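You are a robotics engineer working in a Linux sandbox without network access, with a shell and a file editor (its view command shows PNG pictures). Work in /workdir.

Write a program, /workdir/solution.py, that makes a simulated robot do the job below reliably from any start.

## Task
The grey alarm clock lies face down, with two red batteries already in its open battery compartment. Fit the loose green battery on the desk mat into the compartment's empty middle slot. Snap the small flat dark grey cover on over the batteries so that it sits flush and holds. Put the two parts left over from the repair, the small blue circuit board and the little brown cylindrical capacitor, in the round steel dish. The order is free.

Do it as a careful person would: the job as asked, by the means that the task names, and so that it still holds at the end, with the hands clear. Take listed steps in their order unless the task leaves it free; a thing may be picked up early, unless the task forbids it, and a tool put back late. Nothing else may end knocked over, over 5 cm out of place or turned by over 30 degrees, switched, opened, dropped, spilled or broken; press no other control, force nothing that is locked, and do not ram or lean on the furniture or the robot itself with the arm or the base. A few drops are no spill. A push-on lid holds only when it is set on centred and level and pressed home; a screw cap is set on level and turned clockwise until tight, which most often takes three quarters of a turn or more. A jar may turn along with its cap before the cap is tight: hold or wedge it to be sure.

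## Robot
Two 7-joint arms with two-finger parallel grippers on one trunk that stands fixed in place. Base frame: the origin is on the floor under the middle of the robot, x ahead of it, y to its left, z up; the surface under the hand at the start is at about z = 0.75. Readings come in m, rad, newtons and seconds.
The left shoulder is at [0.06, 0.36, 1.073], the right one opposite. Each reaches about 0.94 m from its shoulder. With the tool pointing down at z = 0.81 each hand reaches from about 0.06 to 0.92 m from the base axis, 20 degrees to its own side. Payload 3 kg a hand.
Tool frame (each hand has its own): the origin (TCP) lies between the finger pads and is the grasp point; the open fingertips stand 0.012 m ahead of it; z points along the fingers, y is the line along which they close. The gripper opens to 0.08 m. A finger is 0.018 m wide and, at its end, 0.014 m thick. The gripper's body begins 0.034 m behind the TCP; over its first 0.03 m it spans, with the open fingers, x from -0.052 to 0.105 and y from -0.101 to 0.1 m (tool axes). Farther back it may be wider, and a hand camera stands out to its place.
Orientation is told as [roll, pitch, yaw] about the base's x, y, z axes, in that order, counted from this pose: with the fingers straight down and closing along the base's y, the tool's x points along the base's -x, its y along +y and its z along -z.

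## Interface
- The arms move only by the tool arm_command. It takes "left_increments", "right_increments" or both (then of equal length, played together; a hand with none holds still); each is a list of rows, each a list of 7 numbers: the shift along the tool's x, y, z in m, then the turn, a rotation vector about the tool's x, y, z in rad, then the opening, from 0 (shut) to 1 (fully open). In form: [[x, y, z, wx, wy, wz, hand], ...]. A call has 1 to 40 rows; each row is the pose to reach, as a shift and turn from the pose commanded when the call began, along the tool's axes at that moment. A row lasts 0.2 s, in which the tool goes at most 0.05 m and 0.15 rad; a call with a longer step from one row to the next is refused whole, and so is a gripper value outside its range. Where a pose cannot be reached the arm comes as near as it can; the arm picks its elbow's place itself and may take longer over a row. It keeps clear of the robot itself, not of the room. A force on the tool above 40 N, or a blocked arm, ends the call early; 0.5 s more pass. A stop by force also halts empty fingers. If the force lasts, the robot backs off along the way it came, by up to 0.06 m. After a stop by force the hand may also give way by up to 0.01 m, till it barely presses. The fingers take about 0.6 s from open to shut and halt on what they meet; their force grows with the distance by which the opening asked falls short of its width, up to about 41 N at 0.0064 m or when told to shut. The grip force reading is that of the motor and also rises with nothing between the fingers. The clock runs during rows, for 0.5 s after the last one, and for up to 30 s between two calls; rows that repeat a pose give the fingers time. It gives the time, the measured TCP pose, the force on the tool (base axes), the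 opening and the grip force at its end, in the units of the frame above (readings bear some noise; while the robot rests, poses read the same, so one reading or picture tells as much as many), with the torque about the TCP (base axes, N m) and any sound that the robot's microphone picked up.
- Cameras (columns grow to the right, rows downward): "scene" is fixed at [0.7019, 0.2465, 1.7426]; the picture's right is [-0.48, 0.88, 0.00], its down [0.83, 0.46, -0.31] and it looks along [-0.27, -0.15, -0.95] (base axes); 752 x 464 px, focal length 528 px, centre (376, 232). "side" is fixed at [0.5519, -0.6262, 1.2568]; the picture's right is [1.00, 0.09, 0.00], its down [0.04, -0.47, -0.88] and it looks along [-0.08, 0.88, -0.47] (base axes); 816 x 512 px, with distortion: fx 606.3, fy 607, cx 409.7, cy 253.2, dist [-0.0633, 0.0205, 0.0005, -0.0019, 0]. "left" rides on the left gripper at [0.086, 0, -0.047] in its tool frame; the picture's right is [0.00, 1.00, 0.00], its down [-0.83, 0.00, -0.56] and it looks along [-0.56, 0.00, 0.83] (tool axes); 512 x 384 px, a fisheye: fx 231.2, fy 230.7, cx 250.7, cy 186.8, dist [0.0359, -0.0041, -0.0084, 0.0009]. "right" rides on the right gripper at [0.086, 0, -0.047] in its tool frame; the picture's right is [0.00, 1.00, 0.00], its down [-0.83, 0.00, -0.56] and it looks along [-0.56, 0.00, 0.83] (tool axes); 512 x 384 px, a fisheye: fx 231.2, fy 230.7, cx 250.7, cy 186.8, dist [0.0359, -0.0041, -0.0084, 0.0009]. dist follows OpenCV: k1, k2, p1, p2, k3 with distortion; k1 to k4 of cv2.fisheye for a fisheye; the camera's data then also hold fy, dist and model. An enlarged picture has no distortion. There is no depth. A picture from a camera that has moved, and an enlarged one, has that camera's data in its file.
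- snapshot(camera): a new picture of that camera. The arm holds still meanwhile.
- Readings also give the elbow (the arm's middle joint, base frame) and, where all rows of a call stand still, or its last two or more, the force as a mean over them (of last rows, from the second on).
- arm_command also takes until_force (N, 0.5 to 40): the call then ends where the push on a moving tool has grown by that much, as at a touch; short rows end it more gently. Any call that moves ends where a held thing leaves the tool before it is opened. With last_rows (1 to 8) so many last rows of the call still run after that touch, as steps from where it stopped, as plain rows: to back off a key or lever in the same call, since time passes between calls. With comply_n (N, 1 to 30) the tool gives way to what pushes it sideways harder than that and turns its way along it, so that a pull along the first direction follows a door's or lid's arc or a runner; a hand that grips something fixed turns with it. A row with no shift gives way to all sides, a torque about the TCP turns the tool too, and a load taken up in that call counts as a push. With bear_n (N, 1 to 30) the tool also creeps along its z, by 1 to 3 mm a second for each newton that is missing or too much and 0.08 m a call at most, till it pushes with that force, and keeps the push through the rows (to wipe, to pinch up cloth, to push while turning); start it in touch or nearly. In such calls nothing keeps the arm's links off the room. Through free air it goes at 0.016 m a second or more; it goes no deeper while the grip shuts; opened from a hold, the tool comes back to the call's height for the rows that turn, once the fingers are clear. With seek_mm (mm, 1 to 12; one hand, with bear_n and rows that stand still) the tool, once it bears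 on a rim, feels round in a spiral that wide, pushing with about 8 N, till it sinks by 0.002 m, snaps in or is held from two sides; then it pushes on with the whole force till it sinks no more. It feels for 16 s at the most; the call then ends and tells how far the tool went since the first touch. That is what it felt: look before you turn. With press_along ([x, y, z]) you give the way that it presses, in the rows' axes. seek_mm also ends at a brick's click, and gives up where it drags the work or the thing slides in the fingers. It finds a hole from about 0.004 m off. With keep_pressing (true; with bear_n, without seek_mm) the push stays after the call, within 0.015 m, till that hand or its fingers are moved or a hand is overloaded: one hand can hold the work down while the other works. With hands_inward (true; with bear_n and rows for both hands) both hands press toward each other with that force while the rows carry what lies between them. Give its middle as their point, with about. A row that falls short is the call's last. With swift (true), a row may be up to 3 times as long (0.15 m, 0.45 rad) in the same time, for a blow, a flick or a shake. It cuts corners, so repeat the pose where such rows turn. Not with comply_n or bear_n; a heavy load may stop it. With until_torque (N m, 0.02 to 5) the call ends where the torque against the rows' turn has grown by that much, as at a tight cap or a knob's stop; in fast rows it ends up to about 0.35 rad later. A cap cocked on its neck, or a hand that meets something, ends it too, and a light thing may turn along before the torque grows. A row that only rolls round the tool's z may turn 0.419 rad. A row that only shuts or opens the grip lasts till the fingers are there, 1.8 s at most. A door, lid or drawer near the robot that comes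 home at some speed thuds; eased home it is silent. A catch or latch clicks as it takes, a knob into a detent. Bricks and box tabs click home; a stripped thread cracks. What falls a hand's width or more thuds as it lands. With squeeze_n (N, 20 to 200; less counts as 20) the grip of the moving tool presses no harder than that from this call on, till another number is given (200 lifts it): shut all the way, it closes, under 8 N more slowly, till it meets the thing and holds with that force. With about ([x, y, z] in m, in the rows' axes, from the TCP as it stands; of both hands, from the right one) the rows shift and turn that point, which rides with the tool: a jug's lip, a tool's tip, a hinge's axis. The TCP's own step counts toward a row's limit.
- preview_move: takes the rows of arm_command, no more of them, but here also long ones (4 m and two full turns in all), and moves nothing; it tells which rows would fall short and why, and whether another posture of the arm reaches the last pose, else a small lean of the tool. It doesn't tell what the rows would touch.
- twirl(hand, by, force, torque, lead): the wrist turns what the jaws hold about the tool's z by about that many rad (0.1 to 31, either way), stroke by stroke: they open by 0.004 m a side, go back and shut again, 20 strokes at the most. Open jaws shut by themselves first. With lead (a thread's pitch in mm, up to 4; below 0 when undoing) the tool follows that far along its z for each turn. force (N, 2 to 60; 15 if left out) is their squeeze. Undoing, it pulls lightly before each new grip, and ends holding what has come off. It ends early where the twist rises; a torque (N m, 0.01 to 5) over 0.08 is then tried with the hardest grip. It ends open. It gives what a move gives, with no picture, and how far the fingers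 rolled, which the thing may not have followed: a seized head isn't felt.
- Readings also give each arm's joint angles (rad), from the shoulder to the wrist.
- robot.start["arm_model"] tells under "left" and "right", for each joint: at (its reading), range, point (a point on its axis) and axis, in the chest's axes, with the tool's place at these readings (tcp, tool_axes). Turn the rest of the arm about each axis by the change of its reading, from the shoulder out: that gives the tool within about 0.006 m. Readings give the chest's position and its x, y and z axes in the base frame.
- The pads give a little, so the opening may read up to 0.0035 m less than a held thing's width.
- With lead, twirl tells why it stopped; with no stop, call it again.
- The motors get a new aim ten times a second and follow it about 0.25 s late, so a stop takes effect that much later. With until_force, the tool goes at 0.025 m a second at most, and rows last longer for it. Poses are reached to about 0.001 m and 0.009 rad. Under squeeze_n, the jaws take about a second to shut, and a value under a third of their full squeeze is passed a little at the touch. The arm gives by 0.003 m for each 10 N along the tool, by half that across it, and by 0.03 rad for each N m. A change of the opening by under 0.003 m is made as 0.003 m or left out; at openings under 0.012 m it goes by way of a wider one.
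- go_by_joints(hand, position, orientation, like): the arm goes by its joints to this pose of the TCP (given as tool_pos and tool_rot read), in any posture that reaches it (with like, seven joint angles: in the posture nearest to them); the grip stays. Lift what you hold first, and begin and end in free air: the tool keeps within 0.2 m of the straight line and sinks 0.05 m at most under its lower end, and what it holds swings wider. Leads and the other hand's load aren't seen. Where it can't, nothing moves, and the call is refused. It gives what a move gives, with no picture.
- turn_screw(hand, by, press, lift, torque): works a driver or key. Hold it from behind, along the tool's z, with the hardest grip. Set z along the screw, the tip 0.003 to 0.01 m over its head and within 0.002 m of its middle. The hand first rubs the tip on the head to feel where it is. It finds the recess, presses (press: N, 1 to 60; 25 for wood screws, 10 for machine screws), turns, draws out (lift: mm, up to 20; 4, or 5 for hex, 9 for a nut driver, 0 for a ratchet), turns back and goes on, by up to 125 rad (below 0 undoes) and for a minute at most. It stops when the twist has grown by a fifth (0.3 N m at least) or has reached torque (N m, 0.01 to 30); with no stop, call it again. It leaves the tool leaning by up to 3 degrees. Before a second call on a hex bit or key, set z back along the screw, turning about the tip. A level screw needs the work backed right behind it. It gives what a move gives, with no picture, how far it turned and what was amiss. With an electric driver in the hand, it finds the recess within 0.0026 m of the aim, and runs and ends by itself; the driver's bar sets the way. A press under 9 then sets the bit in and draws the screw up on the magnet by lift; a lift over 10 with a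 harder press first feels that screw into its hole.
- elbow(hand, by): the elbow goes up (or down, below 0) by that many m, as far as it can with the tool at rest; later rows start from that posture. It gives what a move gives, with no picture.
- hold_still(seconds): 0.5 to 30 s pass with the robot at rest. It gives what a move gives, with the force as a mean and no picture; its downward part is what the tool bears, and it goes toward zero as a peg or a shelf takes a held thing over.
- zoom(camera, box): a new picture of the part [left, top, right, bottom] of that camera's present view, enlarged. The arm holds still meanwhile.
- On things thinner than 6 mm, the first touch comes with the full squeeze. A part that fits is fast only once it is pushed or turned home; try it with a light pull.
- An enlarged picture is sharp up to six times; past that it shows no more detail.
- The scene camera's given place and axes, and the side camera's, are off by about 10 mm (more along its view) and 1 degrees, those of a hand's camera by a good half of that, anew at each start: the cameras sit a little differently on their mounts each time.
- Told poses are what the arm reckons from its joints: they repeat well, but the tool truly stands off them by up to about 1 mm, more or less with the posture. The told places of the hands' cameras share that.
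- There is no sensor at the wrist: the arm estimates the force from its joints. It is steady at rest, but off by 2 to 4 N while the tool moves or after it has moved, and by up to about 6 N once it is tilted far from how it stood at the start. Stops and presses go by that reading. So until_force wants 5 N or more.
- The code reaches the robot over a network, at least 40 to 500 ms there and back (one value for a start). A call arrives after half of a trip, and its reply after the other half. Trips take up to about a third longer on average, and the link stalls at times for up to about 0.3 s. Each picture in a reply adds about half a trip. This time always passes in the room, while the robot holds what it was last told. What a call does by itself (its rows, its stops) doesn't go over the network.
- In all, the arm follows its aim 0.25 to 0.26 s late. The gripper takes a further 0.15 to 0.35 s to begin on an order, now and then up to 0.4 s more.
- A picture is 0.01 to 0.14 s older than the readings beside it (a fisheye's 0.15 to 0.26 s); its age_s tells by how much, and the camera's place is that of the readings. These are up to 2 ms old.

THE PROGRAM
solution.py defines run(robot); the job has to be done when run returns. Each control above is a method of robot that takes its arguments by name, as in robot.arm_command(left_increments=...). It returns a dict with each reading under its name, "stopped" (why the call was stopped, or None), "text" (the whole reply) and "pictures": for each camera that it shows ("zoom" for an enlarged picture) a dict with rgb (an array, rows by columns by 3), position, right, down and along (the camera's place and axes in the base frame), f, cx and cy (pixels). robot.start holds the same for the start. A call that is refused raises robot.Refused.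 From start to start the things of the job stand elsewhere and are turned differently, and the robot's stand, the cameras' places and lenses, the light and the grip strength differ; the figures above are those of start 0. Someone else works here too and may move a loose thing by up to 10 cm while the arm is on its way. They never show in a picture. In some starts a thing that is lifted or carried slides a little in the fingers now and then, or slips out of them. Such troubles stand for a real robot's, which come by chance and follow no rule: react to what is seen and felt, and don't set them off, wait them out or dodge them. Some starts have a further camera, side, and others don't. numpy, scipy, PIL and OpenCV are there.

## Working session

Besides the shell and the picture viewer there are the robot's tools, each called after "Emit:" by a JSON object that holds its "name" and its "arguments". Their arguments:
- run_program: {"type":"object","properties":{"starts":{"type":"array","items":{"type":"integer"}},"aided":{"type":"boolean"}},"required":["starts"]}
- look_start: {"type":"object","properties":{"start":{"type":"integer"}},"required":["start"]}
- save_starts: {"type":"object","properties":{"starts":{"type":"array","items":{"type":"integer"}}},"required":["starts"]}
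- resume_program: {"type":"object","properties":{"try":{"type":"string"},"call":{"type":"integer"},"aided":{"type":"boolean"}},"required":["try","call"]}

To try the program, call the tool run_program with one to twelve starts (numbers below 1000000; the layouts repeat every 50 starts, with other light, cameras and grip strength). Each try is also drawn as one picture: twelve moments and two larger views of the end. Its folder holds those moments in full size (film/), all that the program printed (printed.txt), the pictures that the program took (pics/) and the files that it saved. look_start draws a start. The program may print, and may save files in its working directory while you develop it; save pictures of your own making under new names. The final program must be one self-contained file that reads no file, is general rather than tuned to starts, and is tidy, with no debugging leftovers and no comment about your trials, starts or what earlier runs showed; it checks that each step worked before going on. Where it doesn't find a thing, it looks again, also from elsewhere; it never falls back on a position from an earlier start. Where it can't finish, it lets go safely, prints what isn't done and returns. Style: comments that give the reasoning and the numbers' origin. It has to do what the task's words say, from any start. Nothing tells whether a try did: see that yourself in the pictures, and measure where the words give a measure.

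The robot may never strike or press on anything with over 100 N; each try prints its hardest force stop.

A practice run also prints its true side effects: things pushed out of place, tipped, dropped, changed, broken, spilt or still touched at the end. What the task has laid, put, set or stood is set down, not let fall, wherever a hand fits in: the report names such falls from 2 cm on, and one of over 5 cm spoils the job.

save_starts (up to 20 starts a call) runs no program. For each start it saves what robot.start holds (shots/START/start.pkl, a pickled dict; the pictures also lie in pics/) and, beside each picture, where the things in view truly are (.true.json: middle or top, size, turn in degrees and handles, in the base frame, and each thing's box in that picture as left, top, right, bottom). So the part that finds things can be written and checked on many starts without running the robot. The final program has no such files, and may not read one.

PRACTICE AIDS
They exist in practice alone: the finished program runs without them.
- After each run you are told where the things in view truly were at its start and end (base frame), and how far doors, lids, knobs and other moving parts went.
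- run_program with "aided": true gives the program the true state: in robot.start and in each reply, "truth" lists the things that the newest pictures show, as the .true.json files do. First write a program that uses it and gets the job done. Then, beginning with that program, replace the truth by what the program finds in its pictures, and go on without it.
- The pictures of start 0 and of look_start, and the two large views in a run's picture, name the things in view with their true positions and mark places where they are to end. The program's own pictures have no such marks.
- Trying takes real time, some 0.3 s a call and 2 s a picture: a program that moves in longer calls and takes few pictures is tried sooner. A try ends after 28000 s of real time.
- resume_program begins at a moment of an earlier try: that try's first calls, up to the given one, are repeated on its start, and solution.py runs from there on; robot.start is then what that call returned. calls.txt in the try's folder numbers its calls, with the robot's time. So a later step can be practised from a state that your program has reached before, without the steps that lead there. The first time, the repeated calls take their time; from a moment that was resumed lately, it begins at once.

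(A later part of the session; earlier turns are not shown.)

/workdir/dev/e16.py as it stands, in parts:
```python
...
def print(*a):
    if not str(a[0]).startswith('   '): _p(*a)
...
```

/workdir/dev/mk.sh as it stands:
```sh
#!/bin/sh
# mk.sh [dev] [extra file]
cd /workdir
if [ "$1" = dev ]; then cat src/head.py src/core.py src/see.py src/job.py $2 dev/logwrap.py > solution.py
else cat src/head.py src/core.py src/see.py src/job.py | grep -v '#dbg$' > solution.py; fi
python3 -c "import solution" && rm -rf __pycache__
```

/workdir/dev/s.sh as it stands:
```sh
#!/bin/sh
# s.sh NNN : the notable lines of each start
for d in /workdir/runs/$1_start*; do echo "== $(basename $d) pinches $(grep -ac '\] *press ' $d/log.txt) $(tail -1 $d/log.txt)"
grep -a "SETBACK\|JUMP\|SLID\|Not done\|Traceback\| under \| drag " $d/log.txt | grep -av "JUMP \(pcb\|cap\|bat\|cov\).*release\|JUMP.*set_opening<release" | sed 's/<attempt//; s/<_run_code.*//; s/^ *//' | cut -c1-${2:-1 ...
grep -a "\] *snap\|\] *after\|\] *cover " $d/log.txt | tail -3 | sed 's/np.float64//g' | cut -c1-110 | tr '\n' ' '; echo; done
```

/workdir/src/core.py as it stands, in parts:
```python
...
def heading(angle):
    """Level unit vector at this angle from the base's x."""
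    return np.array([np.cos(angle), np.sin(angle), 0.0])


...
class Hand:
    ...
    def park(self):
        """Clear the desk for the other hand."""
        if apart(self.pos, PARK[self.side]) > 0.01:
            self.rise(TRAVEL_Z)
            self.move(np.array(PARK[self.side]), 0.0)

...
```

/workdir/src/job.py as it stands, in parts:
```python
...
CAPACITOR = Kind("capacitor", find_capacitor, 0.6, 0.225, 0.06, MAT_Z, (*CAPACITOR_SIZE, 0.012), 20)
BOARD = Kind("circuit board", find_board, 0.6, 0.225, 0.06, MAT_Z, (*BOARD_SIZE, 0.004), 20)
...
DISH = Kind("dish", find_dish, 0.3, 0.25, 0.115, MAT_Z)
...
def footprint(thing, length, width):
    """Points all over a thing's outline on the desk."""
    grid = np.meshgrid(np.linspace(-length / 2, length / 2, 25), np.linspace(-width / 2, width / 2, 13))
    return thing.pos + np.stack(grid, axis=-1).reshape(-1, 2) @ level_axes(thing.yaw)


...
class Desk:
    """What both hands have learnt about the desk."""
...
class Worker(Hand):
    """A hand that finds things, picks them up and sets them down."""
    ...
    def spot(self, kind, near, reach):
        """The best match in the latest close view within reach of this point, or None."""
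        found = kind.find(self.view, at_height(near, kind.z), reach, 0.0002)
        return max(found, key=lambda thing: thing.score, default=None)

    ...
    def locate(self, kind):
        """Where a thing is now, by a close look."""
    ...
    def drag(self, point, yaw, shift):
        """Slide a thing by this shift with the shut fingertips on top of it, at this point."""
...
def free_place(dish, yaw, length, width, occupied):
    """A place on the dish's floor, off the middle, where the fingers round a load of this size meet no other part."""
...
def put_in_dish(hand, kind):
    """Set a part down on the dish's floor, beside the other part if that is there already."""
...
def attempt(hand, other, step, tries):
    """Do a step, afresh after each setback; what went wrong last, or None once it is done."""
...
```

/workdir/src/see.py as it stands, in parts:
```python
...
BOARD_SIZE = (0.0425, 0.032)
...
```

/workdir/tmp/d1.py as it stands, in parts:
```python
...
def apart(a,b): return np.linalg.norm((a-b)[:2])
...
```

Emit:
{"name": "run_program", "arguments": {"starts": [2016], "aided": true}}

```text
start 2016: the program ran to its end; ended at 360 s after 240 calls; force stops 0; side effects: salvaged circuit board was let fall 3 cm into its place; picture: runs/048_start2016/film.png
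truly, at the start (base frame, m): small battery middle [0.483, -0.009, 0.758], turned -22.0 degrees; centre clock battery slot top [0.603, 0.225, 0.779], turned -95.0 degrees; alarm clock middle [0.605, 0.246, 0.772], turned -95.0 degrees; salvaged circuit board middle [0.474, -0.174, 0.757], turned 134.0 degrees; steel parts dish middle [0.672, -0.119, 0.774], turned 52.0 degrees; capacitor middle [0.532, -0.061, 0.759], turned -114.0 degrees; test lead plug middle [0.485, 0.276, 0.787], turned -5.0 degrees; test lead plug middle [0.486, 0.29, 0.787], turned -5.0 degrees; range dial middle [0.481, 0.325, 0.783], turned to 135.0 degrees (shut 0.0, open 270.0); multimeter middle [0.481, 0.329, 0.766], turned -5.0 degrees; ribbon cable middle [0.567, 0.246, 0.777], its own corners [[0.564, 0.254, 0.762], [0.564, 0.237, 0.762], [0.577, 0.237, 0.788], [0.578, 0.254, 0.788]], 53% lying open; small battery middle [0.591, 0.227, 0.785], turned -92.0 degrees; clock circuit board middle [0.549, 0.239, 0.757], turned -90.0 degrees; test probe middle [0.557, 0.321, 0.759], turned -88.0 degrees; small battery middle [0.614, 0.224, 0.785], turned -92.0 degrees; test probe middle [0.474, 0.151, 0.759], turned 79.0 degrees
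truly, at the end (base frame, m): small battery middle [0.603, 0.224, 0.784], turned -95.0 degrees; centre clock battery slot top [0.603, 0.224, 0.779], turned -95.0 degrees; alarm clock middle [0.605, 0.244, 0.772], turned -95.0 degrees; salvaged circuit board middle [0.609, -0.083, 0.771], turned 125.0 degrees; steel parts dish middle [0.638, -0.061, 0.774], turned 50.0 degrees; capacitor middle [0.668, -0.071, 0.773], turned 102.0 degrees; fine brush middle [0.536, 0.505, 0.756], turned -22.0 degrees; range dial middle [0.481, 0.325, 0.783], turned to 135.0 degrees (shut 0.0, open 270.0); multimeter middle [0.481, 0.329, 0.766], turned -5.0 degrees; test lead plug middle [0.486, 0.29, 0.787], turned -5.0 degrees; test lead plug middle [0.485, 0.276, 0.787], turned -5.0 degrees; test probe middle [0.557, 0.321, 0.759], turned -88.0 degrees; phone middle [0.523, 0.649, 0.758], turned -70.0 degrees; ctrl key middle [0.671, 0.444, 0.782], slid to -0.0 (shut 0.0, open 0.004); phone charger middle [0.497, 0.739, 0.818], turned -90.0 degrees; computer power button middle [0.705, -0.503, 1.121], slid to -0.0 (shut 0.0, open 0.002)
truly, parts that move: range dial turns from 0 (shut) to 270 (open) degrees: 135 at the start, 135 to 135 on the way, 135 at the end; ctrl key slides from 0 (shut) to 4 (open) mm: -0 at the start, -0 to -0 on the way, -0 at the end; menu mouse button slides from 0 (shut) to 1 (open) mm: -0 at the start, -0 to -0 on the way, -0 at the end; keypad enter key slides from 0 (shut) to 4 (open) mm: -0 at the start, -0 to -0 on the way, -0 at the end; scroll wheel turns from 0 (shut) to 360 (open) degrees: -0 at the start, -0 to -0 on the way, -0 at the end; monitor power button slides from 0 (shut) to 2 (open) mm: -0 at the start, -0 to -0 on the way, -0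 at the end; keypad plus key slides from 0 (shut) to 4 (open) mm: -0 at the start, -0 to -0 on the way, -0 at the end; keypad minus key slides from 0 (shut) to 4 (open) mm: -0 at the start, -0 to -0 on the way, -0 at the end
```

```bash
cd /workdir; dev/s.sh 048 140; grep -a "now dish\|dragged\|grasp cap" runs/048_start2016/log.txt | cut -c1-140
```

```text
== 048_start2016 pinches 2 calls 240 pics 57 t 360.4 cpu 24
[6] t7.2 JUMP dish [0.642, -0.067, 0.774] 51.0 0 [0.753, 0.795] from [0.672, -0.119, 0.774] look<calibration_views<prepare
[42] t53.0 JUMP pcb [0.609, -0.083, 0.771] 125.0 0 [0.767, 0.775] from [0.474, -0.174, 0.808] settle<carry<put_in_dish
[42] SETBACK Set stopped in row 8 (right hand): the held thing left the tool; the commanded pose is now the
[224]    snap snap 20 [-0.8  0.8 13.4] 0.7955 0.794 [226]    after 0.7942 [230]    cover [0.  0.6] 0.5 0.7944 0.81 
    [8] t8.1 now dish [0.638, -0.061, 0.774] 50.0 0 [0.753, 0.795] from [0.642, -0.067, 0.774] rise<look<calibration_views<prepare<attempt
[57]    grasp capacitor [ 0.5245 -0.0737  0.759 ] turn 0 open 0.018 False room 0.0025 floor 0.753
```

```bash
cd /workdir; cat > dev/x_slide.py <<'EOF'

def run(robot):
    desk = Desk()
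    left, right = Worker(robot, "left", desk), Worker(robot, "right", desk)
    print(attempt(right, left, lambda hand: put_in_dish(hand, BOARD), 4))
    hand = right
    for _ in range(3):
        cap = hand.locate(CAPACITOR); dish = hand.locate(DISH); there = hand.spot(BOARD, dish.pos, 0.075)
        far = apart(cap.pos, dish.pos) - 0.074
        if far < 0.004: break
        to = np.arctan2(*(cap.pos - dish.pos)[1::-1])
        hand.drag(free_place(dish, to - np.pi / 2, 0.03, 0.01, footprint(there, *BOARD_SIZE)), to - np.pi / 2, far * heading(to))
    print('SETBACK hook done', far)
    for _ in range(2):
        print('Not done', attempt(right, left, lambda hand: put_in_dish(hand, CAPACITOR), 4))
    right.park()
EOF
dev/mk.sh dev dev/x_slide.py
```

```text
(no output)
```

Emit:
{"name": "run_program", "arguments": {"starts": [2016,2018,2042], "aided": true}}

```text
start 2016: the program ran to its end; ended at 234 s after 152 calls; force stops 0; side effects: parts dish was pushed out of place; picture: runs/049_start2016/film.png
truly, at the start (base frame, m): small battery middle [0.483, -0.009, 0.758], turned -22.0 degrees; centre clock battery slot top [0.603, 0.225, 0.779], turned -95.0 degrees; alarm clock middle [0.605, 0.246, 0.772], turned -95.0 degrees; salvaged circuit board middle [0.474, -0.174, 0.757], turned 134.0 degrees; steel parts dish middle [0.672, -0.119, 0.774], turned 52.0 degrees; capacitor middle [0.532, -0.061, 0.759], turned -114.0 degrees; test lead plug middle [0.485, 0.276, 0.787], turned -5.0 degrees; test lead plug middle [0.486, 0.29, 0.787], turned -5.0 degrees; range dial middle [0.481, 0.325, 0.783], turned to 135.0 degrees (shut 0.0, open 270.0); multimeter middle [0.481, 0.329, 0.766], turned -5.0 degrees; ribbon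 cable middle [0.567, 0.246, 0.777], its own corners [[0.564, 0.254, 0.762], [0.564, 0.237, 0.762], [0.577, 0.237, 0.788], [0.578, 0.254, 0.788]], 53% lying open; small battery middle [0.591, 0.227, 0.785], turned -92.0 degrees; clock circuit board middle [0.549, 0.239, 0.757], turned -90.0 degrees; test probe middle [0.557, 0.321, 0.759], turned -88.0 degrees; small battery middle [0.614, 0.224, 0.785], turned -92.0 degrees; test probe middle [0.474, 0.151, 0.759], turned 79.0 degrees
truly, at the end (base frame, m): small battery middle [0.481, -0.008, 0.758], turned -22.0 degrees; centre clock battery slot top [0.603, 0.225, 0.779], turned -95.0 degrees; alarm clock middle [0.605, 0.246, 0.772], turned -95.0 degrees; salvaged circuit board middle [0.628, -0.052, 0.771], turned 103.0 degrees; steel parts dish middle [0.614, -0.058, 0.774], turned 53.0 degrees; capacitor middle [0.625, -0.099, 0.773], turned 104.0 degrees; fine brush middle [0.536, 0.505, 0.756], turned -22.0 degrees; range dial middle [0.481, 0.325, 0.783], turned to 135.0 degrees (shut 0.0, open 270.0); multimeter middle [0.481, 0.329, 0.766], turned -5.0 degrees; test lead plug middle [0.486, 0.29, 0.787], turned -5.0 degrees; test lead plug middle [0.485, 0.276, 0.787], turned -5.0 degrees; battery cover middle [0.6, 0.42, 0.755], turned -90.0 degrees; test probe middle [0.557, 0.321, 0.759], turned -88.0 degrees; phone middle [0.523, 0.649, 0.758], turned -70.0 degrees; computer power button middle [0.705, -0.503, 1.121], slid to -0.0 (shut 0.0, open 0.002); ctrl key middle [0.671, 0.444, 0.782], slid to -0.0 (shut 0.0, open 0.004)
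truly, parts that move: range dial turns from 0 (shut) to 270 (open) degrees: 135 at the start, 135 to 135 on the way, 135 at the end; ctrl key slides from 0 (shut) to 4 (open) mm: -0 at the start, -0 to -0 on the way, -0 at the end; menu mouse button slides from 0 (shut) to 1 (open) mm: -0 at the start, -0 to -0 on the way, -0 at the end; keypad enter key slides from 0 (shut) to 4 (open) mm: -0 at the start, -0 to -0 on the way, -0 at the end; scroll wheel turns from 0 (shut) to 360 (open) degrees: -0 at the start, -0 to -0 on the way, -0 at the end; monitor power button slides from 0 (shut) to 2 (open) mm: -0 at the start, -0 to -0 on the way, -0 at the end; keypad plus key slides from 0 (shut) to 4 (open) mm: -0 at the start, -0 to -0 on the way, -0 at the end; keypad minus key slides from 0 (shut) to 4 (open) mm: -0 at the start, -0 to -0 on the way, -0 at the end

start 2018: the program ran to its end; ended at 241 s after 151 calls; force stops 0; side effects: parts dish was pushed out of place; picture: runs/049_start2018/film.png
truly, at the start (base frame, m): small battery middle [0.577, -0.012, 0.758], turned 39.0 degrees; centre clock battery slot top [0.653, 0.225, 0.779], turned -95.0 degrees; alarm clock middle [0.655, 0.246, 0.772], turned -95.0 degrees; salvaged circuit board middle [0.608, -0.13, 0.757], turned 110.0 degrees; steel parts dish middle [0.73, -0.1, 0.774], turned -90.0 degrees; capacitor middle [0.647, 0.0, 0.759], turned -11.0 degrees; plastic jug middle [0.684, -0.363, 0.818], turned -10.0 degrees; menu mouse button middle [0.635, 0.044, 0.775], slid to -0.0 (shut 0.0, open 0.001); test lead plug middle [0.536, 0.29, 0.787], turned -5.0 degrees; range dial middle [0.531, 0.325, 0.783], turned to 135.0 degrees (shut 0.0, open 270.0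); test lead plug middle [0.535, 0.277, 0.787], turned -5.0 degrees; keypad enter key middle [0.718, 0.037, 0.782], slid to -0.0 (shut 0.0, open 0.004); scroll wheel middle [0.631, 0.06, 0.777], turned to -0.0 degrees (shut 0.0, open 360.0); keypad period key middle [0.709, 0.056, 0.782], slid to -0.0 (shut 0.0, open 0.004); computer mouse middle [0.597, 0.061, 0.773], turned -91.0 degrees; keypad plus key middle [0.756, 0.036, 0.782], slid to -0.0 (shut 0.0, open 0.004)
truly, at the end (base frame, m): small battery middle [0.577, -0.012, 0.758], turned 39.0 degrees; centre clock battery slot top [0.653, 0.225, 0.779], turned -95.0 degrees; alarm clock middle [0.654, 0.246, 0.772], turned -95.0 degrees; salvaged circuit board middle [0.721, -0.1, 0.771], turned 58.0 degrees; steel parts dish middle [0.705, -0.094, 0.774], turned -127.0 degrees; capacitor middle [0.698, -0.053, 0.773], turned -82.0 degrees; range dial middle [0.531, 0.325, 0.783], turned to 135.0 degrees (shut 0.0, open 270.0); fine brush middle [0.586, 0.505, 0.756], turned -22.0 degrees; multimeter middle [0.531, 0.329, 0.766], turned -5.0 degrees; test lead plug middle [0.536, 0.291, 0.787], turned -5.0 degrees; test lead plug middle [0.535, 0.277, 0.787], turned -5.0 degrees; phone middle [0.573, 0.65, 0.758], turned -70.0 degrees; phone charger middle [0.547, 0.74, 0.818], turned -90.0 degrees; test probe middle [0.607, 0.321, 0.759], turned -88.0 degrees; battery cover middle [0.65, 0.42, 0.755], turned -90.0 degrees; test lead middle [0.475, 0.399, 0.694]
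truly, parts that move: menu mouse button slides from 0 (shut) to 1 (open) mm: -0 at the start, -0 to -0 on the way, -0 at the end; range dial turns from 0 (shut) to 270 (open) degrees: 135 at the start, 135 to 135 on the way, 135 at the end; keypad enter key slides from 0 (shut) to 4 (open) mm: -0 at the start, -0 to -0 on the way, -0 at the end; scroll wheel turns from 0 (shut) to 360 (open) degrees: -0 at the start, -0 to -0 on the way, -0 at the end; keypad period key slides from 0 (shut) to 4 (open) mm: -0 at the start, -0 to -0 on the way, -0 at the end; keypad plus key slides from 0 (shut) to 4 (open) mm: -0 at the start, -0 to -0 on the way, -0 at the end; keypad minus key slides from 0 (shut) to 4 (open) mm: -0 at the start, -0 to -0 on the way, -0 at the end; keypad three key slides from 0 (shut) to 4 (open) mm: -0 at the start, -0 to -0 on the way, -0 at the end

start 2042: the program ran to its end; ended at 326 s after 158 calls; force stops 0; side effects: none; picture: runs/049_start2042/film.png
truly, at the start (base frame, m): small battery middle [0.452, -0.055, 0.758], turned -174.0 degrees; centre clock battery slot top [0.603, 0.175, 0.779], turned -95.0 degrees; alarm clock middle [0.605, 0.196, 0.772], turned -95.0 degrees; salvaged circuit board middle [0.554, -0.233, 0.757], turned -78.0 degrees; steel parts dish middle [0.714, -0.184, 0.774], turned -88.0 degrees; capacitor middle [0.578, -0.166, 0.759], turned 78.0 degrees; space key middle [0.667, 0.275, 0.782], slid to -0.0 (shut 0.0, open 0.004); n key middle [0.686, 0.258, 0.782], slid to -0.0 (shut 0.0, open 0.004); m key middle [0.685, 0.239, 0.782], slid to -0.0 (shut 0.0, open 0.004); b key middle [0.686, 0.277, 0.782], slid to -0.0 (shut 0.0, open 0.004); second alt key middle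 [0.665, 0.204, 0.782], slid to -0.0 (shut 0.0, open 0.004); comma key middle [0.685, 0.22, 0.782], slid to -0.0 (shut 0.0, open 0.004); v key middle [0.687, 0.296, 0.782], slid to -0.0 (shut 0.0, open 0.004); small battery middle [0.614, 0.174, 0.785], turned -92.0 degrees; j key middle [0.704, 0.248, 0.782], slid to -0.0 (shut 0.0, open 0.004); h key middle [0.705, 0.267, 0.782], slid to -0.0 (shut 0.0, open 0.004)
truly, at the end (base frame, m): small battery middle [0.452, -0.055, 0.758], turned -174.0 degrees; centre clock battery slot top [0.603, 0.175, 0.779], turned -95.0 degrees; alarm clock middle [0.605, 0.196, 0.772], turned -95.0 degrees; salvaged circuit board middle [0.696, -0.181, 0.771], turned -95.0 degrees; steel parts dish middle [0.682, -0.179, 0.774], turned -95.0 degrees; capacitor middle [0.68, -0.137, 0.773], turned -89.0 degrees; fine brush middle [0.536, 0.455, 0.756], turned -22.0 degrees; phone charger middle [0.497, 0.689, 0.818], turned -90.0 degrees; phone middle [0.523, 0.599, 0.758], turned -70.0 degrees; lamp adaptor middle [0.531, 0.689, 0.822], turned -90.0 degrees; travel adaptor middle [0.449, 0.686, 0.798], turned -90.0 degrees; range dial middle [0.481, 0.275, 0.783], turned to 135.0 degrees (shut 0.0, open 270.0); lamp lead middle [0.576, 0.685, 0.812]; multimeter middle [0.481, 0.279, 0.766], turned -5.0 degrees; battery cover middle [0.6, 0.37, 0.755], turned -90.0 degrees; test lead plug middle [0.486, 0.24, 0.787], turned -5.0 degrees
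truly, parts that move: space key slides from 0 (shut) to 4 (open) mm: -0 at the start, -0 to -0 on the way, -0 at the end; n key slides from 0 (shut) to 4 (open) mm: -0 at the start, -0 to -0 on the way, -0 at the end; m key slides from 0 (shut) to 4 (open) mm: -0 at the start, -0 to -0 on the way, -0 at the end; b key slides from 0 (shut) to 4 (open) mm: -0 at the start, -0 to -0 on the way, -0 at the end; second alt key slides from 0 (shut) to 4 (open) mm: -0 at the start, -0 to -0 on the way, -0 at the end; comma key slides from 0 (shut) to 4 (open) mm: -0 at the start, -0 to -0 on the way, -0 at the end; v key slides from 0 (shut) to 4 (open) mm: -0 at the start, -0 to -0 on the way, -0 at the end; j key slides from 0 (shut) to 4 (open) mm: -0 at the start, -0 to -0 on the way, -0 at the end
```

```bash
cd /workdir; dev/s.sh 049 140
```

```text
== 049_start2016 pinches 0 calls 152 pics 38 t 234.3 cpu 6
[6] t7.0 JUMP dish [0.649, -0.063, 0.774] 52.0 0 [0.753, 0.795] from [0.672, -0.119, 0.774] look<calibration_views<prepare
[60]    drag [ 0.6167 -0.0589  0.767 ] [-0.043 -0.005  0.   ] 0.7672
[62] t94.5 JUMP pcb [0.638, -0.051, 0.771] 103.0 1 [0.767, 0.775] from [0.66, -0.05, 0.771] bear<drag
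[62] t94.5 JUMP dish [0.624, -0.056, 0.774] 53.0 0 [0.753, 0.796] from [0.646, -0.055, 0.774] bear<drag
[75]    drag [ 0.5888 -0.0597  0.767 ] [-0.016 -0.002  0.   ] 0.7672
[90]    drag [ 0.6186 -0.0882  0.767 ] [-0.013 -0.002  0.   ] 0.7671
[94] SETBACK hook done 0.013635074655015886
[106]    drag [ 0.5177 -0.0727  0.765 ] [-0.039  0.022  0.   ] 0.7649
[108] t170.3 JUMP cap [0.497, -0.042, 0.759] -114.0 1 [0.753, 0.765] from [0.532, -0.061, 0.759] bear<drag<make_room<pick<put_in_dish
[111] SETBACK Set the fingers find no room round the capacitor
[147] Not done None
[151] Not done None

== 049_start2018 pinches 0 calls 151 pics 35 t 240.6 cpu 6
[61]    drag [ 0.7028 -0.1202  0.767 ] [-0.029  0.04   0.   ] 0.7679
[81]    drag [ 0.6852 -0.1129  0.767 ] [-0.019  0.031  0.   ] 0.7677
[92]    drag [ 0.6799 -0.1083  0.767 ] [-0.015  0.026  0.   ] 0.7679
[96] SETBACK hook done 0.029988932276243607
[146] Not done None
[150] Not done None

== 049_start2042 pinches 0 calls 158 pics 40 t 325.4 cpu 7
[61]    drag [ 0.688  -0.1797  0.767 ] [-0.061  0.012  0.   ] 0.7671
[63] t131.7 JUMP pcb [0.712, -0.183, 0.771] -93.0 0 [0.767, 0.775] from [0.731, -0.185, 0.771] bear<drag
[63] t131.7 JUMP dish [0.696, -0.182, 0.774] -91.0 0 [0.753, 0.795] from [0.714, -0.184, 0.774] bear<drag
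[64] t135.2 JUMP pcb [0.688, -0.178, 0.771] -93.0 0 [0.767, 0.775] from [0.712, -0.183, 0.771] bear<drag
[64] t135.2 JUMP dish [0.673, -0.178, 0.774] -90.0 0 [0.753, 0.795] from [0.696, -0.182, 0.774] bear<drag
[76]    drag [ 0.6451 -0.1715  0.767 ] [-0.019  0.004  0.   ] 0.7671
[87]    drag [ 0.6579 -0.2087  0.767 ] [-0.011  0.003  0.   ] 0.7671
[91] SETBACK hook done 0.011582108785804998
[98]    drag [ 0.6352 -0.1707  0.767 ] [ 0.023 -0.006  0.   ] 0.767
[100] t213.0 JUMP pcb [0.694, -0.183, 0.771] -99.0 0 [0.767, 0.775] from [0.675, -0.179, 0.771] bear<drag<slide_dish<put_in_dish
[100] t213.0 JUMP dish [0.68, -0.181, 0.774] -97.0 0 [0.753, 0.795] from [0.661, -0.177, 0.774] bear<drag<slide_dish<put_in_dish
[102] SETBACK Set the dish was in the way
[117]    drag [ 0.5812 -0.158   0.765 ] [-0.015  0.026  0.   ] 0.7652
[119] t249.9 JUMP cap [0.564, -0.141, 0.759] 78.0 0 [0.753, 0.765] from [0.578, -0.166, 0.759] bear<drag<make_room<pick<put_in_dish
[121] SETBACK Set the fingers find no room round the capacitor
[153] Not done None
[157] Not done None
```

```bash
cd /workdir && dev/mk.sh && wc -l solution.py && awk 'length>120' solution.py | head && grep -n "dbg\|truth" solution.py | head; ls runs | tail -5
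```

```text
1284 solution.py
047_start2021
048_start2016
049_start2016
049_start2018
049_start2042
```

```bash
cd /workdir && sed -n 1,420p solution.py
```

```text
"""Finish the repair of an alarm clock: leftover parts into the dish, the battery in, the cover on.

The right hand puts the circuit board and the capacitor in the dish; the left one fits the battery and the
cover. Everything is found in pictures from the hands' cameras, whose mounts are first measured on the mat's
print, and heights are confirmed by touch. Each step ends with a check and is begun afresh if that fails.

Lengths are in metres, forces in newtons, and places in the robot's base frame.
"""
from collections import namedtuple
from contextlib import suppress
from itertools import combinations, product

import cv2
import numpy as np
from scipy.optimize import least_squares
from scipy.spatial.transform import Rotation

# ------------------------------------------------------------------------------------------------------------ Geometry

rad = np.radians
UP = np.array([0.0, 0.0, 1.0])

# The robot, from its data sheet and the joints in its arm model.
TIP = 0.012                # the fingertips stand this far ahead of the TCP
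WRIST = 0.207              # and the wrist this far behind it
WRIST_REACH = 0.76         # from the shoulder, a little short of the stretched arm
TURN = rad(150)            # the wrist's range to either side, less a margin
STIFFNESS = 2200           # N/m with which the arm bears down when sent below a surface
SPLAY = 0.00009            # m/N by which the tool then tends away from the shoulder
FULL_OPENING = 0.08
SHOULDER = {"left": np.array([0.06, 0.36, 1.073]), "right": np.array([0.06, -0.36, 1.073])}
PARK = {"left": (0.45, 0.48, 1.05), "right": (0.36, -0.48, 1.08)}    # high, and out of the other arm's way

# Heights: the mat lies 3 mm thick on the desk; nothing on it is taller than 43 mm, the jug beside it 133 mm.
MAT_Z = 0.753
CARRY_Z = MAT_Z + 0.051 + TIP    # low, so that what slips out has not far to fall
TRAVEL_Z = MAT_Z + 0.112         # the gripper's body, 34 mm above the TCP, clears the jug


def heading(angle):
    """Level unit vector at this angle from the base's x."""
    return np.array([np.cos(angle), np.sin(angle), 0.0])


def level_axes(yaw):
    """Rows: along the heading yaw, and a quarter turn anticlockwise from it."""
    return np.array([heading(yaw), heading(yaw + np.pi / 2)])


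def wrap(angle, about=0.0, period=2 * np.pi):
    """The angle that is equal modulo period and lies nearest to about."""
    return about + (angle - about + period / 2) % period - period / 2


def at_height(point, z):
    return np.array([point[0], point[1], z])


def apart(one, other):
    """The level distance between two points."""
    return np.linalg.norm((one - other)[:2])


def tool_axes(yaw, pitch=0.0, roll=0.0):
    """The tool's axes as columns; with all angles zero the fingers point straight down."""
    return Rotation.from_euler("xyz", [roll, pitch, yaw]).as_matrix() @ np.diag([-1.0, 1.0, -1.0])


# ------------------------------------------------------------------------------------------------------------ Pictures

class View:
    """An enlarged (hence undistorted) picture with the pose of its camera."""

    def __init__(self, rgb, position, axes, f, centre):
        self.rgb, self.position, self.axes, self.f, self.centre = rgb, position, axes, f, centre

    @classmethod
    def of(cls, picture):
        axes = np.stack([picture[k] for k in ("right", "down", "along")], axis=1)
        return cls(picture["rgb"], np.array(picture["position"]), Rotation.from_matrix(axes).as_matrix(),
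                   picture["f"], np.array([picture["cx"], picture["cy"]]))

    def corrected(self, error):
        """The same picture, its camera shifted by error[:3] and turned by error[3:] in its own axes."""
        turn = Rotation.from_rotvec(error[3:]).as_matrix()
        return View(self.rgb, self.position + self.axes @ error[:3], self.axes @ turn, self.f, self.centre)

    def project(self, points):
        """The pixels at which these points appear."""
        local = (points - self.position) @ self.axes
        return self.centre + self.f * local[..., :2] / np.maximum(local[..., 2:], 1e-6)

    def on_plane(self, pixels, z):
        """Where the rays of these pixels meet the level plane at height z."""
        flat = (np.asarray(pixels, float) - self.centre) / self.f
        rays = flat @ self.axes[:, :2].T + self.axes[:, 2]
        return self.position + rays * (z - self.position[2]) / rays[..., 2:]


class Plan:
    """A view redrawn to scale as from straight above, true for what lies at the centre's height.

    Columns run along the heading yaw and rows a quarter turn anticlockwise from it, so that angles
    in the plan are angles in the base frame less yaw.
    """

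    def __init__(self, view, centre, reach, scale, yaw=0.0):
        self.centre, self.scale, self.yaw = np.array(centre, float), scale, yaw
        size = 2 * round(reach / scale) + 1
        self.middle = (size - 1) / 2
        grid = np.stack(np.meshgrid(np.arange(size), np.arange(size)), axis=-1)
        source = view.project(self.point(grid)).astype(np.float32)
        self.seen = ((source > 1) & (source < np.array(view.rgb.shape[1::-1]) - 2)).all(axis=-1)
        self.rgb = cv2.remap(view.rgb, source[..., 0], source[..., 1], cv2.INTER_LINEAR)

    def point(self, pixels):
        """The points in the base frame that these pixels of the plan stand for."""
        offset = (np.asarray(pixels, float) - self.middle) * self.scale
        return self.centre + offset @ level_axes(self.yaw)


def colours(rgb):
    """Masks by the ratios of the channels, which shade and exposure leave alone.

    The mat has red/green 0.85 to 1.05 and blue/green 1.0 to 1.25; each limit lies between that and
    the palest look of the thing it is for.
    """
    r, g, b = np.moveaxis(cv2.GaussianBlur(rgb.astype(np.float32), (0, 0), 0.8) + 3, -1, 0)
    return {"green": (g > 1.3 * r) & (g > 1.1 * b),
            "blue": (b > 1.7 * r) & (b > 1.36 * g),
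            "pale blue": (b > 1.42 * r) & (b > 1.25 * g),
            "brown": (r > 1.15 * g) & (r > 1.17 * b) & (r < 2.4 * g) & (b < 1.15 * g),
            "red": (r > 1.5 * g) & (r > 1.5 * b) & (r > 40),
            "deep red": (r > 2.4 * g) & (r > 2 * b),
            "gold": (r > 1.12 * b) & (g > 1.1 * b) & (r < 1.4 * g) & (r > 0.92 * g),
            "grey": (np.abs(np.log(r / g)) < 0.2) & (b > 0.85 * g) & (b < 1.4 * g)}


def white_balance(rgb):
    """Gains that take out a camera's colour cast, from the white lines on the dark mat."""
    ground = cv2.medianBlur(rgb, 15)
    lines = (rgb.mean(axis=2) > 1.8 * ground.mean(axis=2) + 10) & (rgb.max(axis=2) < 245) & (ground.max(axis=2) < 100)
    if lines.sum() < 500:
        return np.ones(3)
    print_white = np.array([0.97, 1.0, 1.06])    # the print is slightly bluish
    return print_white / np.median(rgb[lines] / np.maximum(rgb[lines][:, 1:2], 1), axis=0)


def mat_matches(views, centre):
    """For each two views that share enough of the mat's print: their numbers, and its pixels in both."""
    sift, found = cv2.SIFT_create(1200), []
    for view in views:
        plan = Plan(view, centre, 0.11, 0.0004)
        # Coloured parts are left out: they stand above the mat, and the board is flat enough to pass for it.
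        grey = cv2.blur(colours(plan.rgb)["grey"].astype(np.float32), (9, 9)) > 0.5
        inside = cv2.erode((plan.seen & grey).astype(np.uint8), np.ones((21, 21)))
        keys, marks = sift.detectAndCompute(cv2.cvtColor(plan.rgb, cv2.COLOR_RGB2GRAY), inside)
        found.append((plan.point(np.reshape([k.pt for k in keys], (-1, 2))), marks))
    for (i, (spots, marks)), (j, (other_spots, other_marks)) in combinations(enumerate(found), 2):
        if min(len(spots), len(other_spots)) < 12:
            continue
        near = np.linalg.norm(spots[:, None] - other_spots, axis=2) < 0.04    # well over what the mount can cause
        best = cv2.BFMatcher().knnMatch(marks, other_marks, 2, near.astype(np.uint8))
        good = [m[0] for m in best if len(m) == 2 and m[0].distance < 0.7 * m[1].distance]
        if len(good) < 12:
            continue
        a, b = spots[[m.queryIdx for m in good]], other_spots[[m.trainIdx for m in good]]
        flat = np.flatnonzero(cv2.findHomography(a[:, :2], b[:, :2], cv2.RANSAC, 0.0004)[1])
        if len(flat) >= 12:
            flat = flat[::1 + len(flat) // 60]
            yield i, j, views[i].project(a[flat]), views[j].project(b[flat])


def mount_error(views, centre):
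    """How a hand camera truly sits, from views of one patch of the mat; None if they do not agree.

    The told pose is off by several millimetres, more than the slot allows. The mat's print is flat,
    so with the right correction every feature of it falls on the same spot from every view.
    """
    pairs = list(mat_matches(views, centre))
    if len(pairs) < 2 * len(views) - 3:
        return None
    # Unknowns, each in units of its expected size: the mount (6 mm, 0.6 degrees), the mat's height
    # (2 mm), and for each view what the arm's own reckoning is off by (0.3 mm, 1 mrad).
    unit = np.r_[[0.006] * 3, [0.01] * 3, 0.002, ([3e-4] * 3 + [1e-3] * 3) * len(views)]

    def gaps(unknowns):
        x = np.pad(unknowns, (0, len(unit) - len(unknowns))) * unit
        true = [v.corrected(x[:6]).corrected(e) for v, e in zip(views, x[7:].reshape(-1, 6))]
        return np.concatenate([true[j].project(true[i].on_plane(a, MAT_Z + x[6])) - b for i, j, a, b in pairs]).ravel()

    def misfit(unknowns, damping):
        pixels = gaps(unknowns)    # features are good to half a pixel; damping disarms wrong matches
        return np.r_[pixels / 0.5 / (1 + pixels ** 2) ** damping, unknowns]

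    rough = least_squares(misfit, np.zeros(7), args=(0.25,)).x
    fine = least_squares(misfit, np.pad(rough, (0, len(unit) - 7)), args=(0.5,), max_nfev=40).x
    return (fine * unit)[:6] if np.percentile(np.abs(gaps(fine)), 75) < 0.6 else None


# -------------------------------------------------------------------------------------------------------- Moving an arm

class Setback(Exception):
    """A step did not go as it should; it may be tried again."""


class Hand:
    """One arm: moves given as poses in the base frame, and looks with its camera."""

    def __init__(self, robot, side):
        self.robot, self.side, self.reply = robot, side, robot.start
        self.pose = np.zeros(6)    # as commanded: position, yaw (not wrapped), pitch, roll
        self.pose = self.measured()
        self.opening = self.width
        self.lens = robot.start["pictures"][side]
        camera = View.of(self.lens)
        self.mount = self.axes.T @ (camera.position - self.pos), self.axes.T @ camera.axes
        self.error, self.gains = np.zeros(6), None    # the camera's true mount and its white balance
        self.sounds = ""           # what the microphone has picked up during this hand's moves

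    pos = property(lambda self: self.pose[:3].copy())
    yaw = property(lambda self: self.pose[3])
    axes = property(lambda self: tool_axes(*self.pose[3:]))
    width = property(lambda self: self.reply[self.side + "_width"])
    force = property(lambda self: np.array(self.reply[self.side + "_ft_force"]))
    tip_z = property(lambda self: self.measured()[2] - TIP)

    def measured(self):
        """The pose in the latest readings, in the form of the commanded one."""
        roll, pitch, yaw = self.reply[self.side + "_tool_rot"]
        return np.r_[self.reply[self.side + "_tool_pos"], wrap(yaw, self.yaw), pitch, roll]

    def bearing(self, point):
        """The heading from the shoulder to the point."""
        offset = point - SHOULDER[self.side]
        return np.arctan2(offset[1], offset[0])

    def easy_yaw(self, point):
        """The middle of the wrist's range, which spans 164 degrees to either side of it."""
        return self.bearing(point) + rad(-45 if self.side == "left" else 45)

    def facing(self, point):
        """The middle of the half turn used for looking; turned further, a pitched tool can meet the wrist's limit."""
        return (2 * self.bearing(point) + self.easy_yaw(point)) / 3

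    def in_line(self, yaw, point):
        """This yaw or its opposite, whichever is the lesser turn that the wrist allows over the point."""
        return wrap(yaw, np.clip(self.yaw, *(self.easy_yaw(point) + rad([-60, 60]))), np.pi)

    def order(self, control, **arguments):
        """Call one of the robot's controls; a refusal is a setback like any other."""
        try:
            return getattr(self.robot, control)(**arguments)
        except self.robot.Refused as refusal:
            raise Setback(f"{control} was refused: {refusal}") from None

    def follow(self, goal, opening=None, step=0.04, hold=0, **options):
        """Go from the commanded pose to goal; False if a force or a slip ended the move.

        Seen from above it is the wrist that goes straight, for then all the way lies within the arm's reach.
        """
        def lean(pose):
            return np.r_[WRIST * tool_axes(*pose[3:])[:2, 2], 0, 0, 0, 0]

        if opening is not None:
            self.opening = opening
        way = goal - self.pose    # cut into rows within their limits of 0.05 m and 0.15 rad
        count = int(max(1, np.ceil(np.linalg.norm(way[:3]) / step), np.ceil(np.abs(way[3:]).sum() / 0.14)))
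        path = np.linspace(self.pose - lean(self.pose), goal - lean(goal), count + 1)
        poses = [pose + lean(pose) for pose in path[1:]] + [goal] * hold
        for first in range(0, len(poses), 20):    # 20 rows turn by under half a turn
            part, axes = poses[first:first + 20], self.axes
            rows = [np.r_[axes.T @ (p[:3] - self.pos),
                          Rotation.from_matrix(axes.T @ tool_axes(*p[3:])).as_rotvec(),
                          min(1.0, self.opening / FULL_OPENING)].tolist() for p in part]
            self.reply = self.order("arm_command", **{self.side + "_increments": rows}, **options)
            self.pose = part[-1]
            self.sounds += str(self.reply.get("heard", ""))
            if self.reply["stopped"]:
                self.pose = self.measured()
                return False
        return True

    def move(self, pos, yaw=None, pitch=0.0, roll=0.0, **options):
        """A move through free air. It starts from the measured pose, so errors do not add up."""
        goal = np.r_[pos, self.yaw if yaw is None else yaw, pitch, roll]
        self.pose = self.measured()
        if not self.follow(goal, **options):
            raise Setback(self.reply["stopped"])

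    def settle(self, pos, yaw, pitch=0.0, roll=0.0, **options):
        """A move ends up to 1.5 mm off. The joints stick, so nudges take out two thirds of that, not all."""
        self.move(pos, yaw, pitch, roll, **options)
        for _ in range(6):
            goal, error = self.pose, self.measured() - self.pose
            if np.linalg.norm(error[:2]) < 0.0005 and abs(error[2]) < 0.0008:
                break
            self.pose = goal + error * 2 / 3
            if not self.follow(goal):
                raise Setback(self.reply["stopped"])
        if np.linalg.norm(self.measured()[:3] - pos) > 0.003:
            raise Setback("a place is out of the arm's reach")

    def rise(self, z, **options):
        """Straight up till the TCP is at z, unless it is higher already."""
        pose = self.measured()
        if pose[2] < z - 0.002:
            self.move(at_height(pose, z), *pose[3:], **options)

    def park(self):
        """Clear the desk for the other hand."""
        if apart(self.pos, PARK[self.side]) > 0.01:
            self.rise(TRAVEL_Z)
            self.move(np.array(PARK[self.side]), 0.0)

    def untwist(self):
        """At a joint's limit the arm may roll its upper arm or forearm over, and then lacks reach; undo that."""
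        first, now = (np.array(reply[self.side + "_joint angles"]) for reply in (self.robot.start, self.reply))
        if np.abs(now - first)[[2, 4]].max() > rad(75):
            self.park()
            self.reply = self.order("go_by_joints", hand=self.side, position=list(PARK[self.side]),
                                    orientation=[0, 0, 0], like=first.tolist())
            self.pose = np.r_[PARK[self.side], 0, 0, 0]

    def set_opening(self, opening):
        """Five rows, a second, cover the gripper's delay and its travel."""
        self.follow(self.pose, opening, hold=4)

    def touch(self, z, beyond=0.007):
        """Go down till the tool bears on something, which is expected with the TCP at z.

        Rows of 2 mm keep the push under about 10 N. A stop well above z may be the drift of the force
        reading, so it counts only when it comes again at the same height.
        """
        goal, earlier = np.r_[at_height(self.pos, z - beyond), self.pose[3:]], np.inf
        while not self.follow(goal, step=0.002, until_force=5):
            if self.pos[2] < z + 0.002 or earlier - self.pos[2] < 0.001:
                break
            earlier = self.pos[2]
        return self.measured()[2]

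    def picture(self, point, radius):
        """An enlarged picture of all within radius of the point; the fisheye draws angles as distances."""
        pose = self.measured()
        axes = tool_axes(*pose[3:])
        camera = View(None, pose[:3] + axes @ self.mount[0], axes @ self.mount[1], 0, 0).corrected(self.error)
        local = (point - camera.position) @ camera.axes
        off_axis = np.hypot(*local[:2])
        middle = (np.array([self.lens["cx"], self.lens["cy"]])
                  + self.lens["f"] * np.arctan2(off_axis, local[2]) * local[:2] / max(off_axis, 1e-9))
        size = np.array(self.lens["rgb"].shape[1::-1])
        half = min(self.lens["f"] * np.arctan2(radius, np.linalg.norm(local)), size.min() / 2 - 2)
        middle = np.clip(middle, half + 1, size - half - 1)
        reply = self.order("zoom", camera=self.side, box=np.r_[middle - half, middle + half].tolist())
        view = View.of(reply["pictures"]["zoom"]).corrected(self.error)
        if self.gains is None:
            self.gains = white_balance(view.rgb)
        view.rgb = np.clip(np.rint(view.rgb * self.gains), 0, 255).astype(np.uint8)
        return view

    def look(self, point, distance, radius, yaw, pitch=rad(16)):
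        """Bring the camera over the point, as near to this yaw as the arm allows, and take a picture.

        The point lies 18 degrees off the lens's axis, on the side away from the fingers, which leaves
        them out of the picture; a pitch of 16 degrees then looks straight down on it.
        """
        sight = self.mount[0] + distance * self.mount[1] @ [0, -np.sin(rad(18)), np.cos(rad(18))]

        def strain(turn):
            wrist = point - tool_axes(turn, pitch) @ (sight + WRIST * UP)
            return max(0.0, np.linalg.norm(wrist - SHOULDER[self.side]) - WRIST_REACH), abs(turn - yaw)

        yaw = np.clip(yaw, *(self.facing(point) + rad([-90, 90])))
        yaw = min([yaw, *(self.easy_yaw(point) + np.linspace(-TURN, TURN, 31))], key=strain)
        pos = point - tool_axes(yaw, pitch) @ sight
        self.rise(min(pos[2], TRAVEL_Z))
        self.move(pos, yaw, pitch, hold=1)
        return self.picture(point, radius)

    def calibration_views(self, spot):
        """Six views of a spot: half a turn in all shows the sideways error, tilts and distances the rest."""
        stations = ((-90, 16, 0.15, (0.02, 0)), (-45, -12, 0.17, (0, 0)), (0, 16, 0.15, (-0.02, 0.02)),
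                    (0, 30, 0.27, (0, 0)), (45, -12, 0.17, (0, 0)), (90, 16, 0.15, (0, -0.02)))
        return [self.look(spot + [*shift, 0], distance, 0.085, self.facing(spot) + rad(turn), rad(pitch))
                for turn, pitch, distance, shift in stations]


# ---------------------------------------------------------------------------------------------------- Finding things

# The things, as measured in close-up pictures and by touch.
RIM_Z = MAT_Z + 0.039          # the clock's back, round the compartment
DISH_Z = MAT_Z + 0.042         # the dish's rim
DISH_FLOOR_Z = MAT_Z + 0.014
DISH_RADIUS = 0.074
OPENING_SIZE = (0.052, 0.0348)
COVER_SIZE = (0.057, 0.040)
BOARD_SIZE = (0.0425, 0.032)
CAPACITOR_SIZE = (0.025, 0.012)    # without its wires
BATTERY_SIZE = (0.0445, 0.0105)
SLEEVE = 0.0345                # a battery's coloured part; the gold band and the nub follow it
SLEEVE_OFFSET = 0.0046         # from the middle of that part to the middle of the battery

Thing = namedtuple("Thing", "pos yaw score")
Patch = namedtuple("Patch", "pos yaw length width fill")

# Each find_... yields the matches within reach of a centre, from a plan with scale metres to the pixel.
# Their limits on shape leave about a fifth of play round the true sizes, for glints and stripes.


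def disc(size, scale):
    """A round kernel that is this many metres across in a plan."""
    return cv2.getStructuringElement(cv2.MORPH_ELLIPSE, (2 * round(size / scale / 2) + 1,) * 2)


def patches(plan, mask, gap):
    """Rectangles round a mask's parts that are wholly in view, specks removed and glints up to gap bridged."""
    inside = cv2.erode(plan.seen.astype(np.uint8), np.ones((5, 5)), borderValue=0)
    mask = cv2.morphologyEx((mask & plan.seen).astype(np.uint8), cv2.MORPH_OPEN, disc(0.0011, plan.scale))
    joined = cv2.morphologyEx(mask, cv2.MORPH_CLOSE, disc(gap, plan.scale))
    for contour in cv2.findContours(joined, cv2.RETR_EXTERNAL, cv2.CHAIN_APPROX_SIMPLE)[0]:
```

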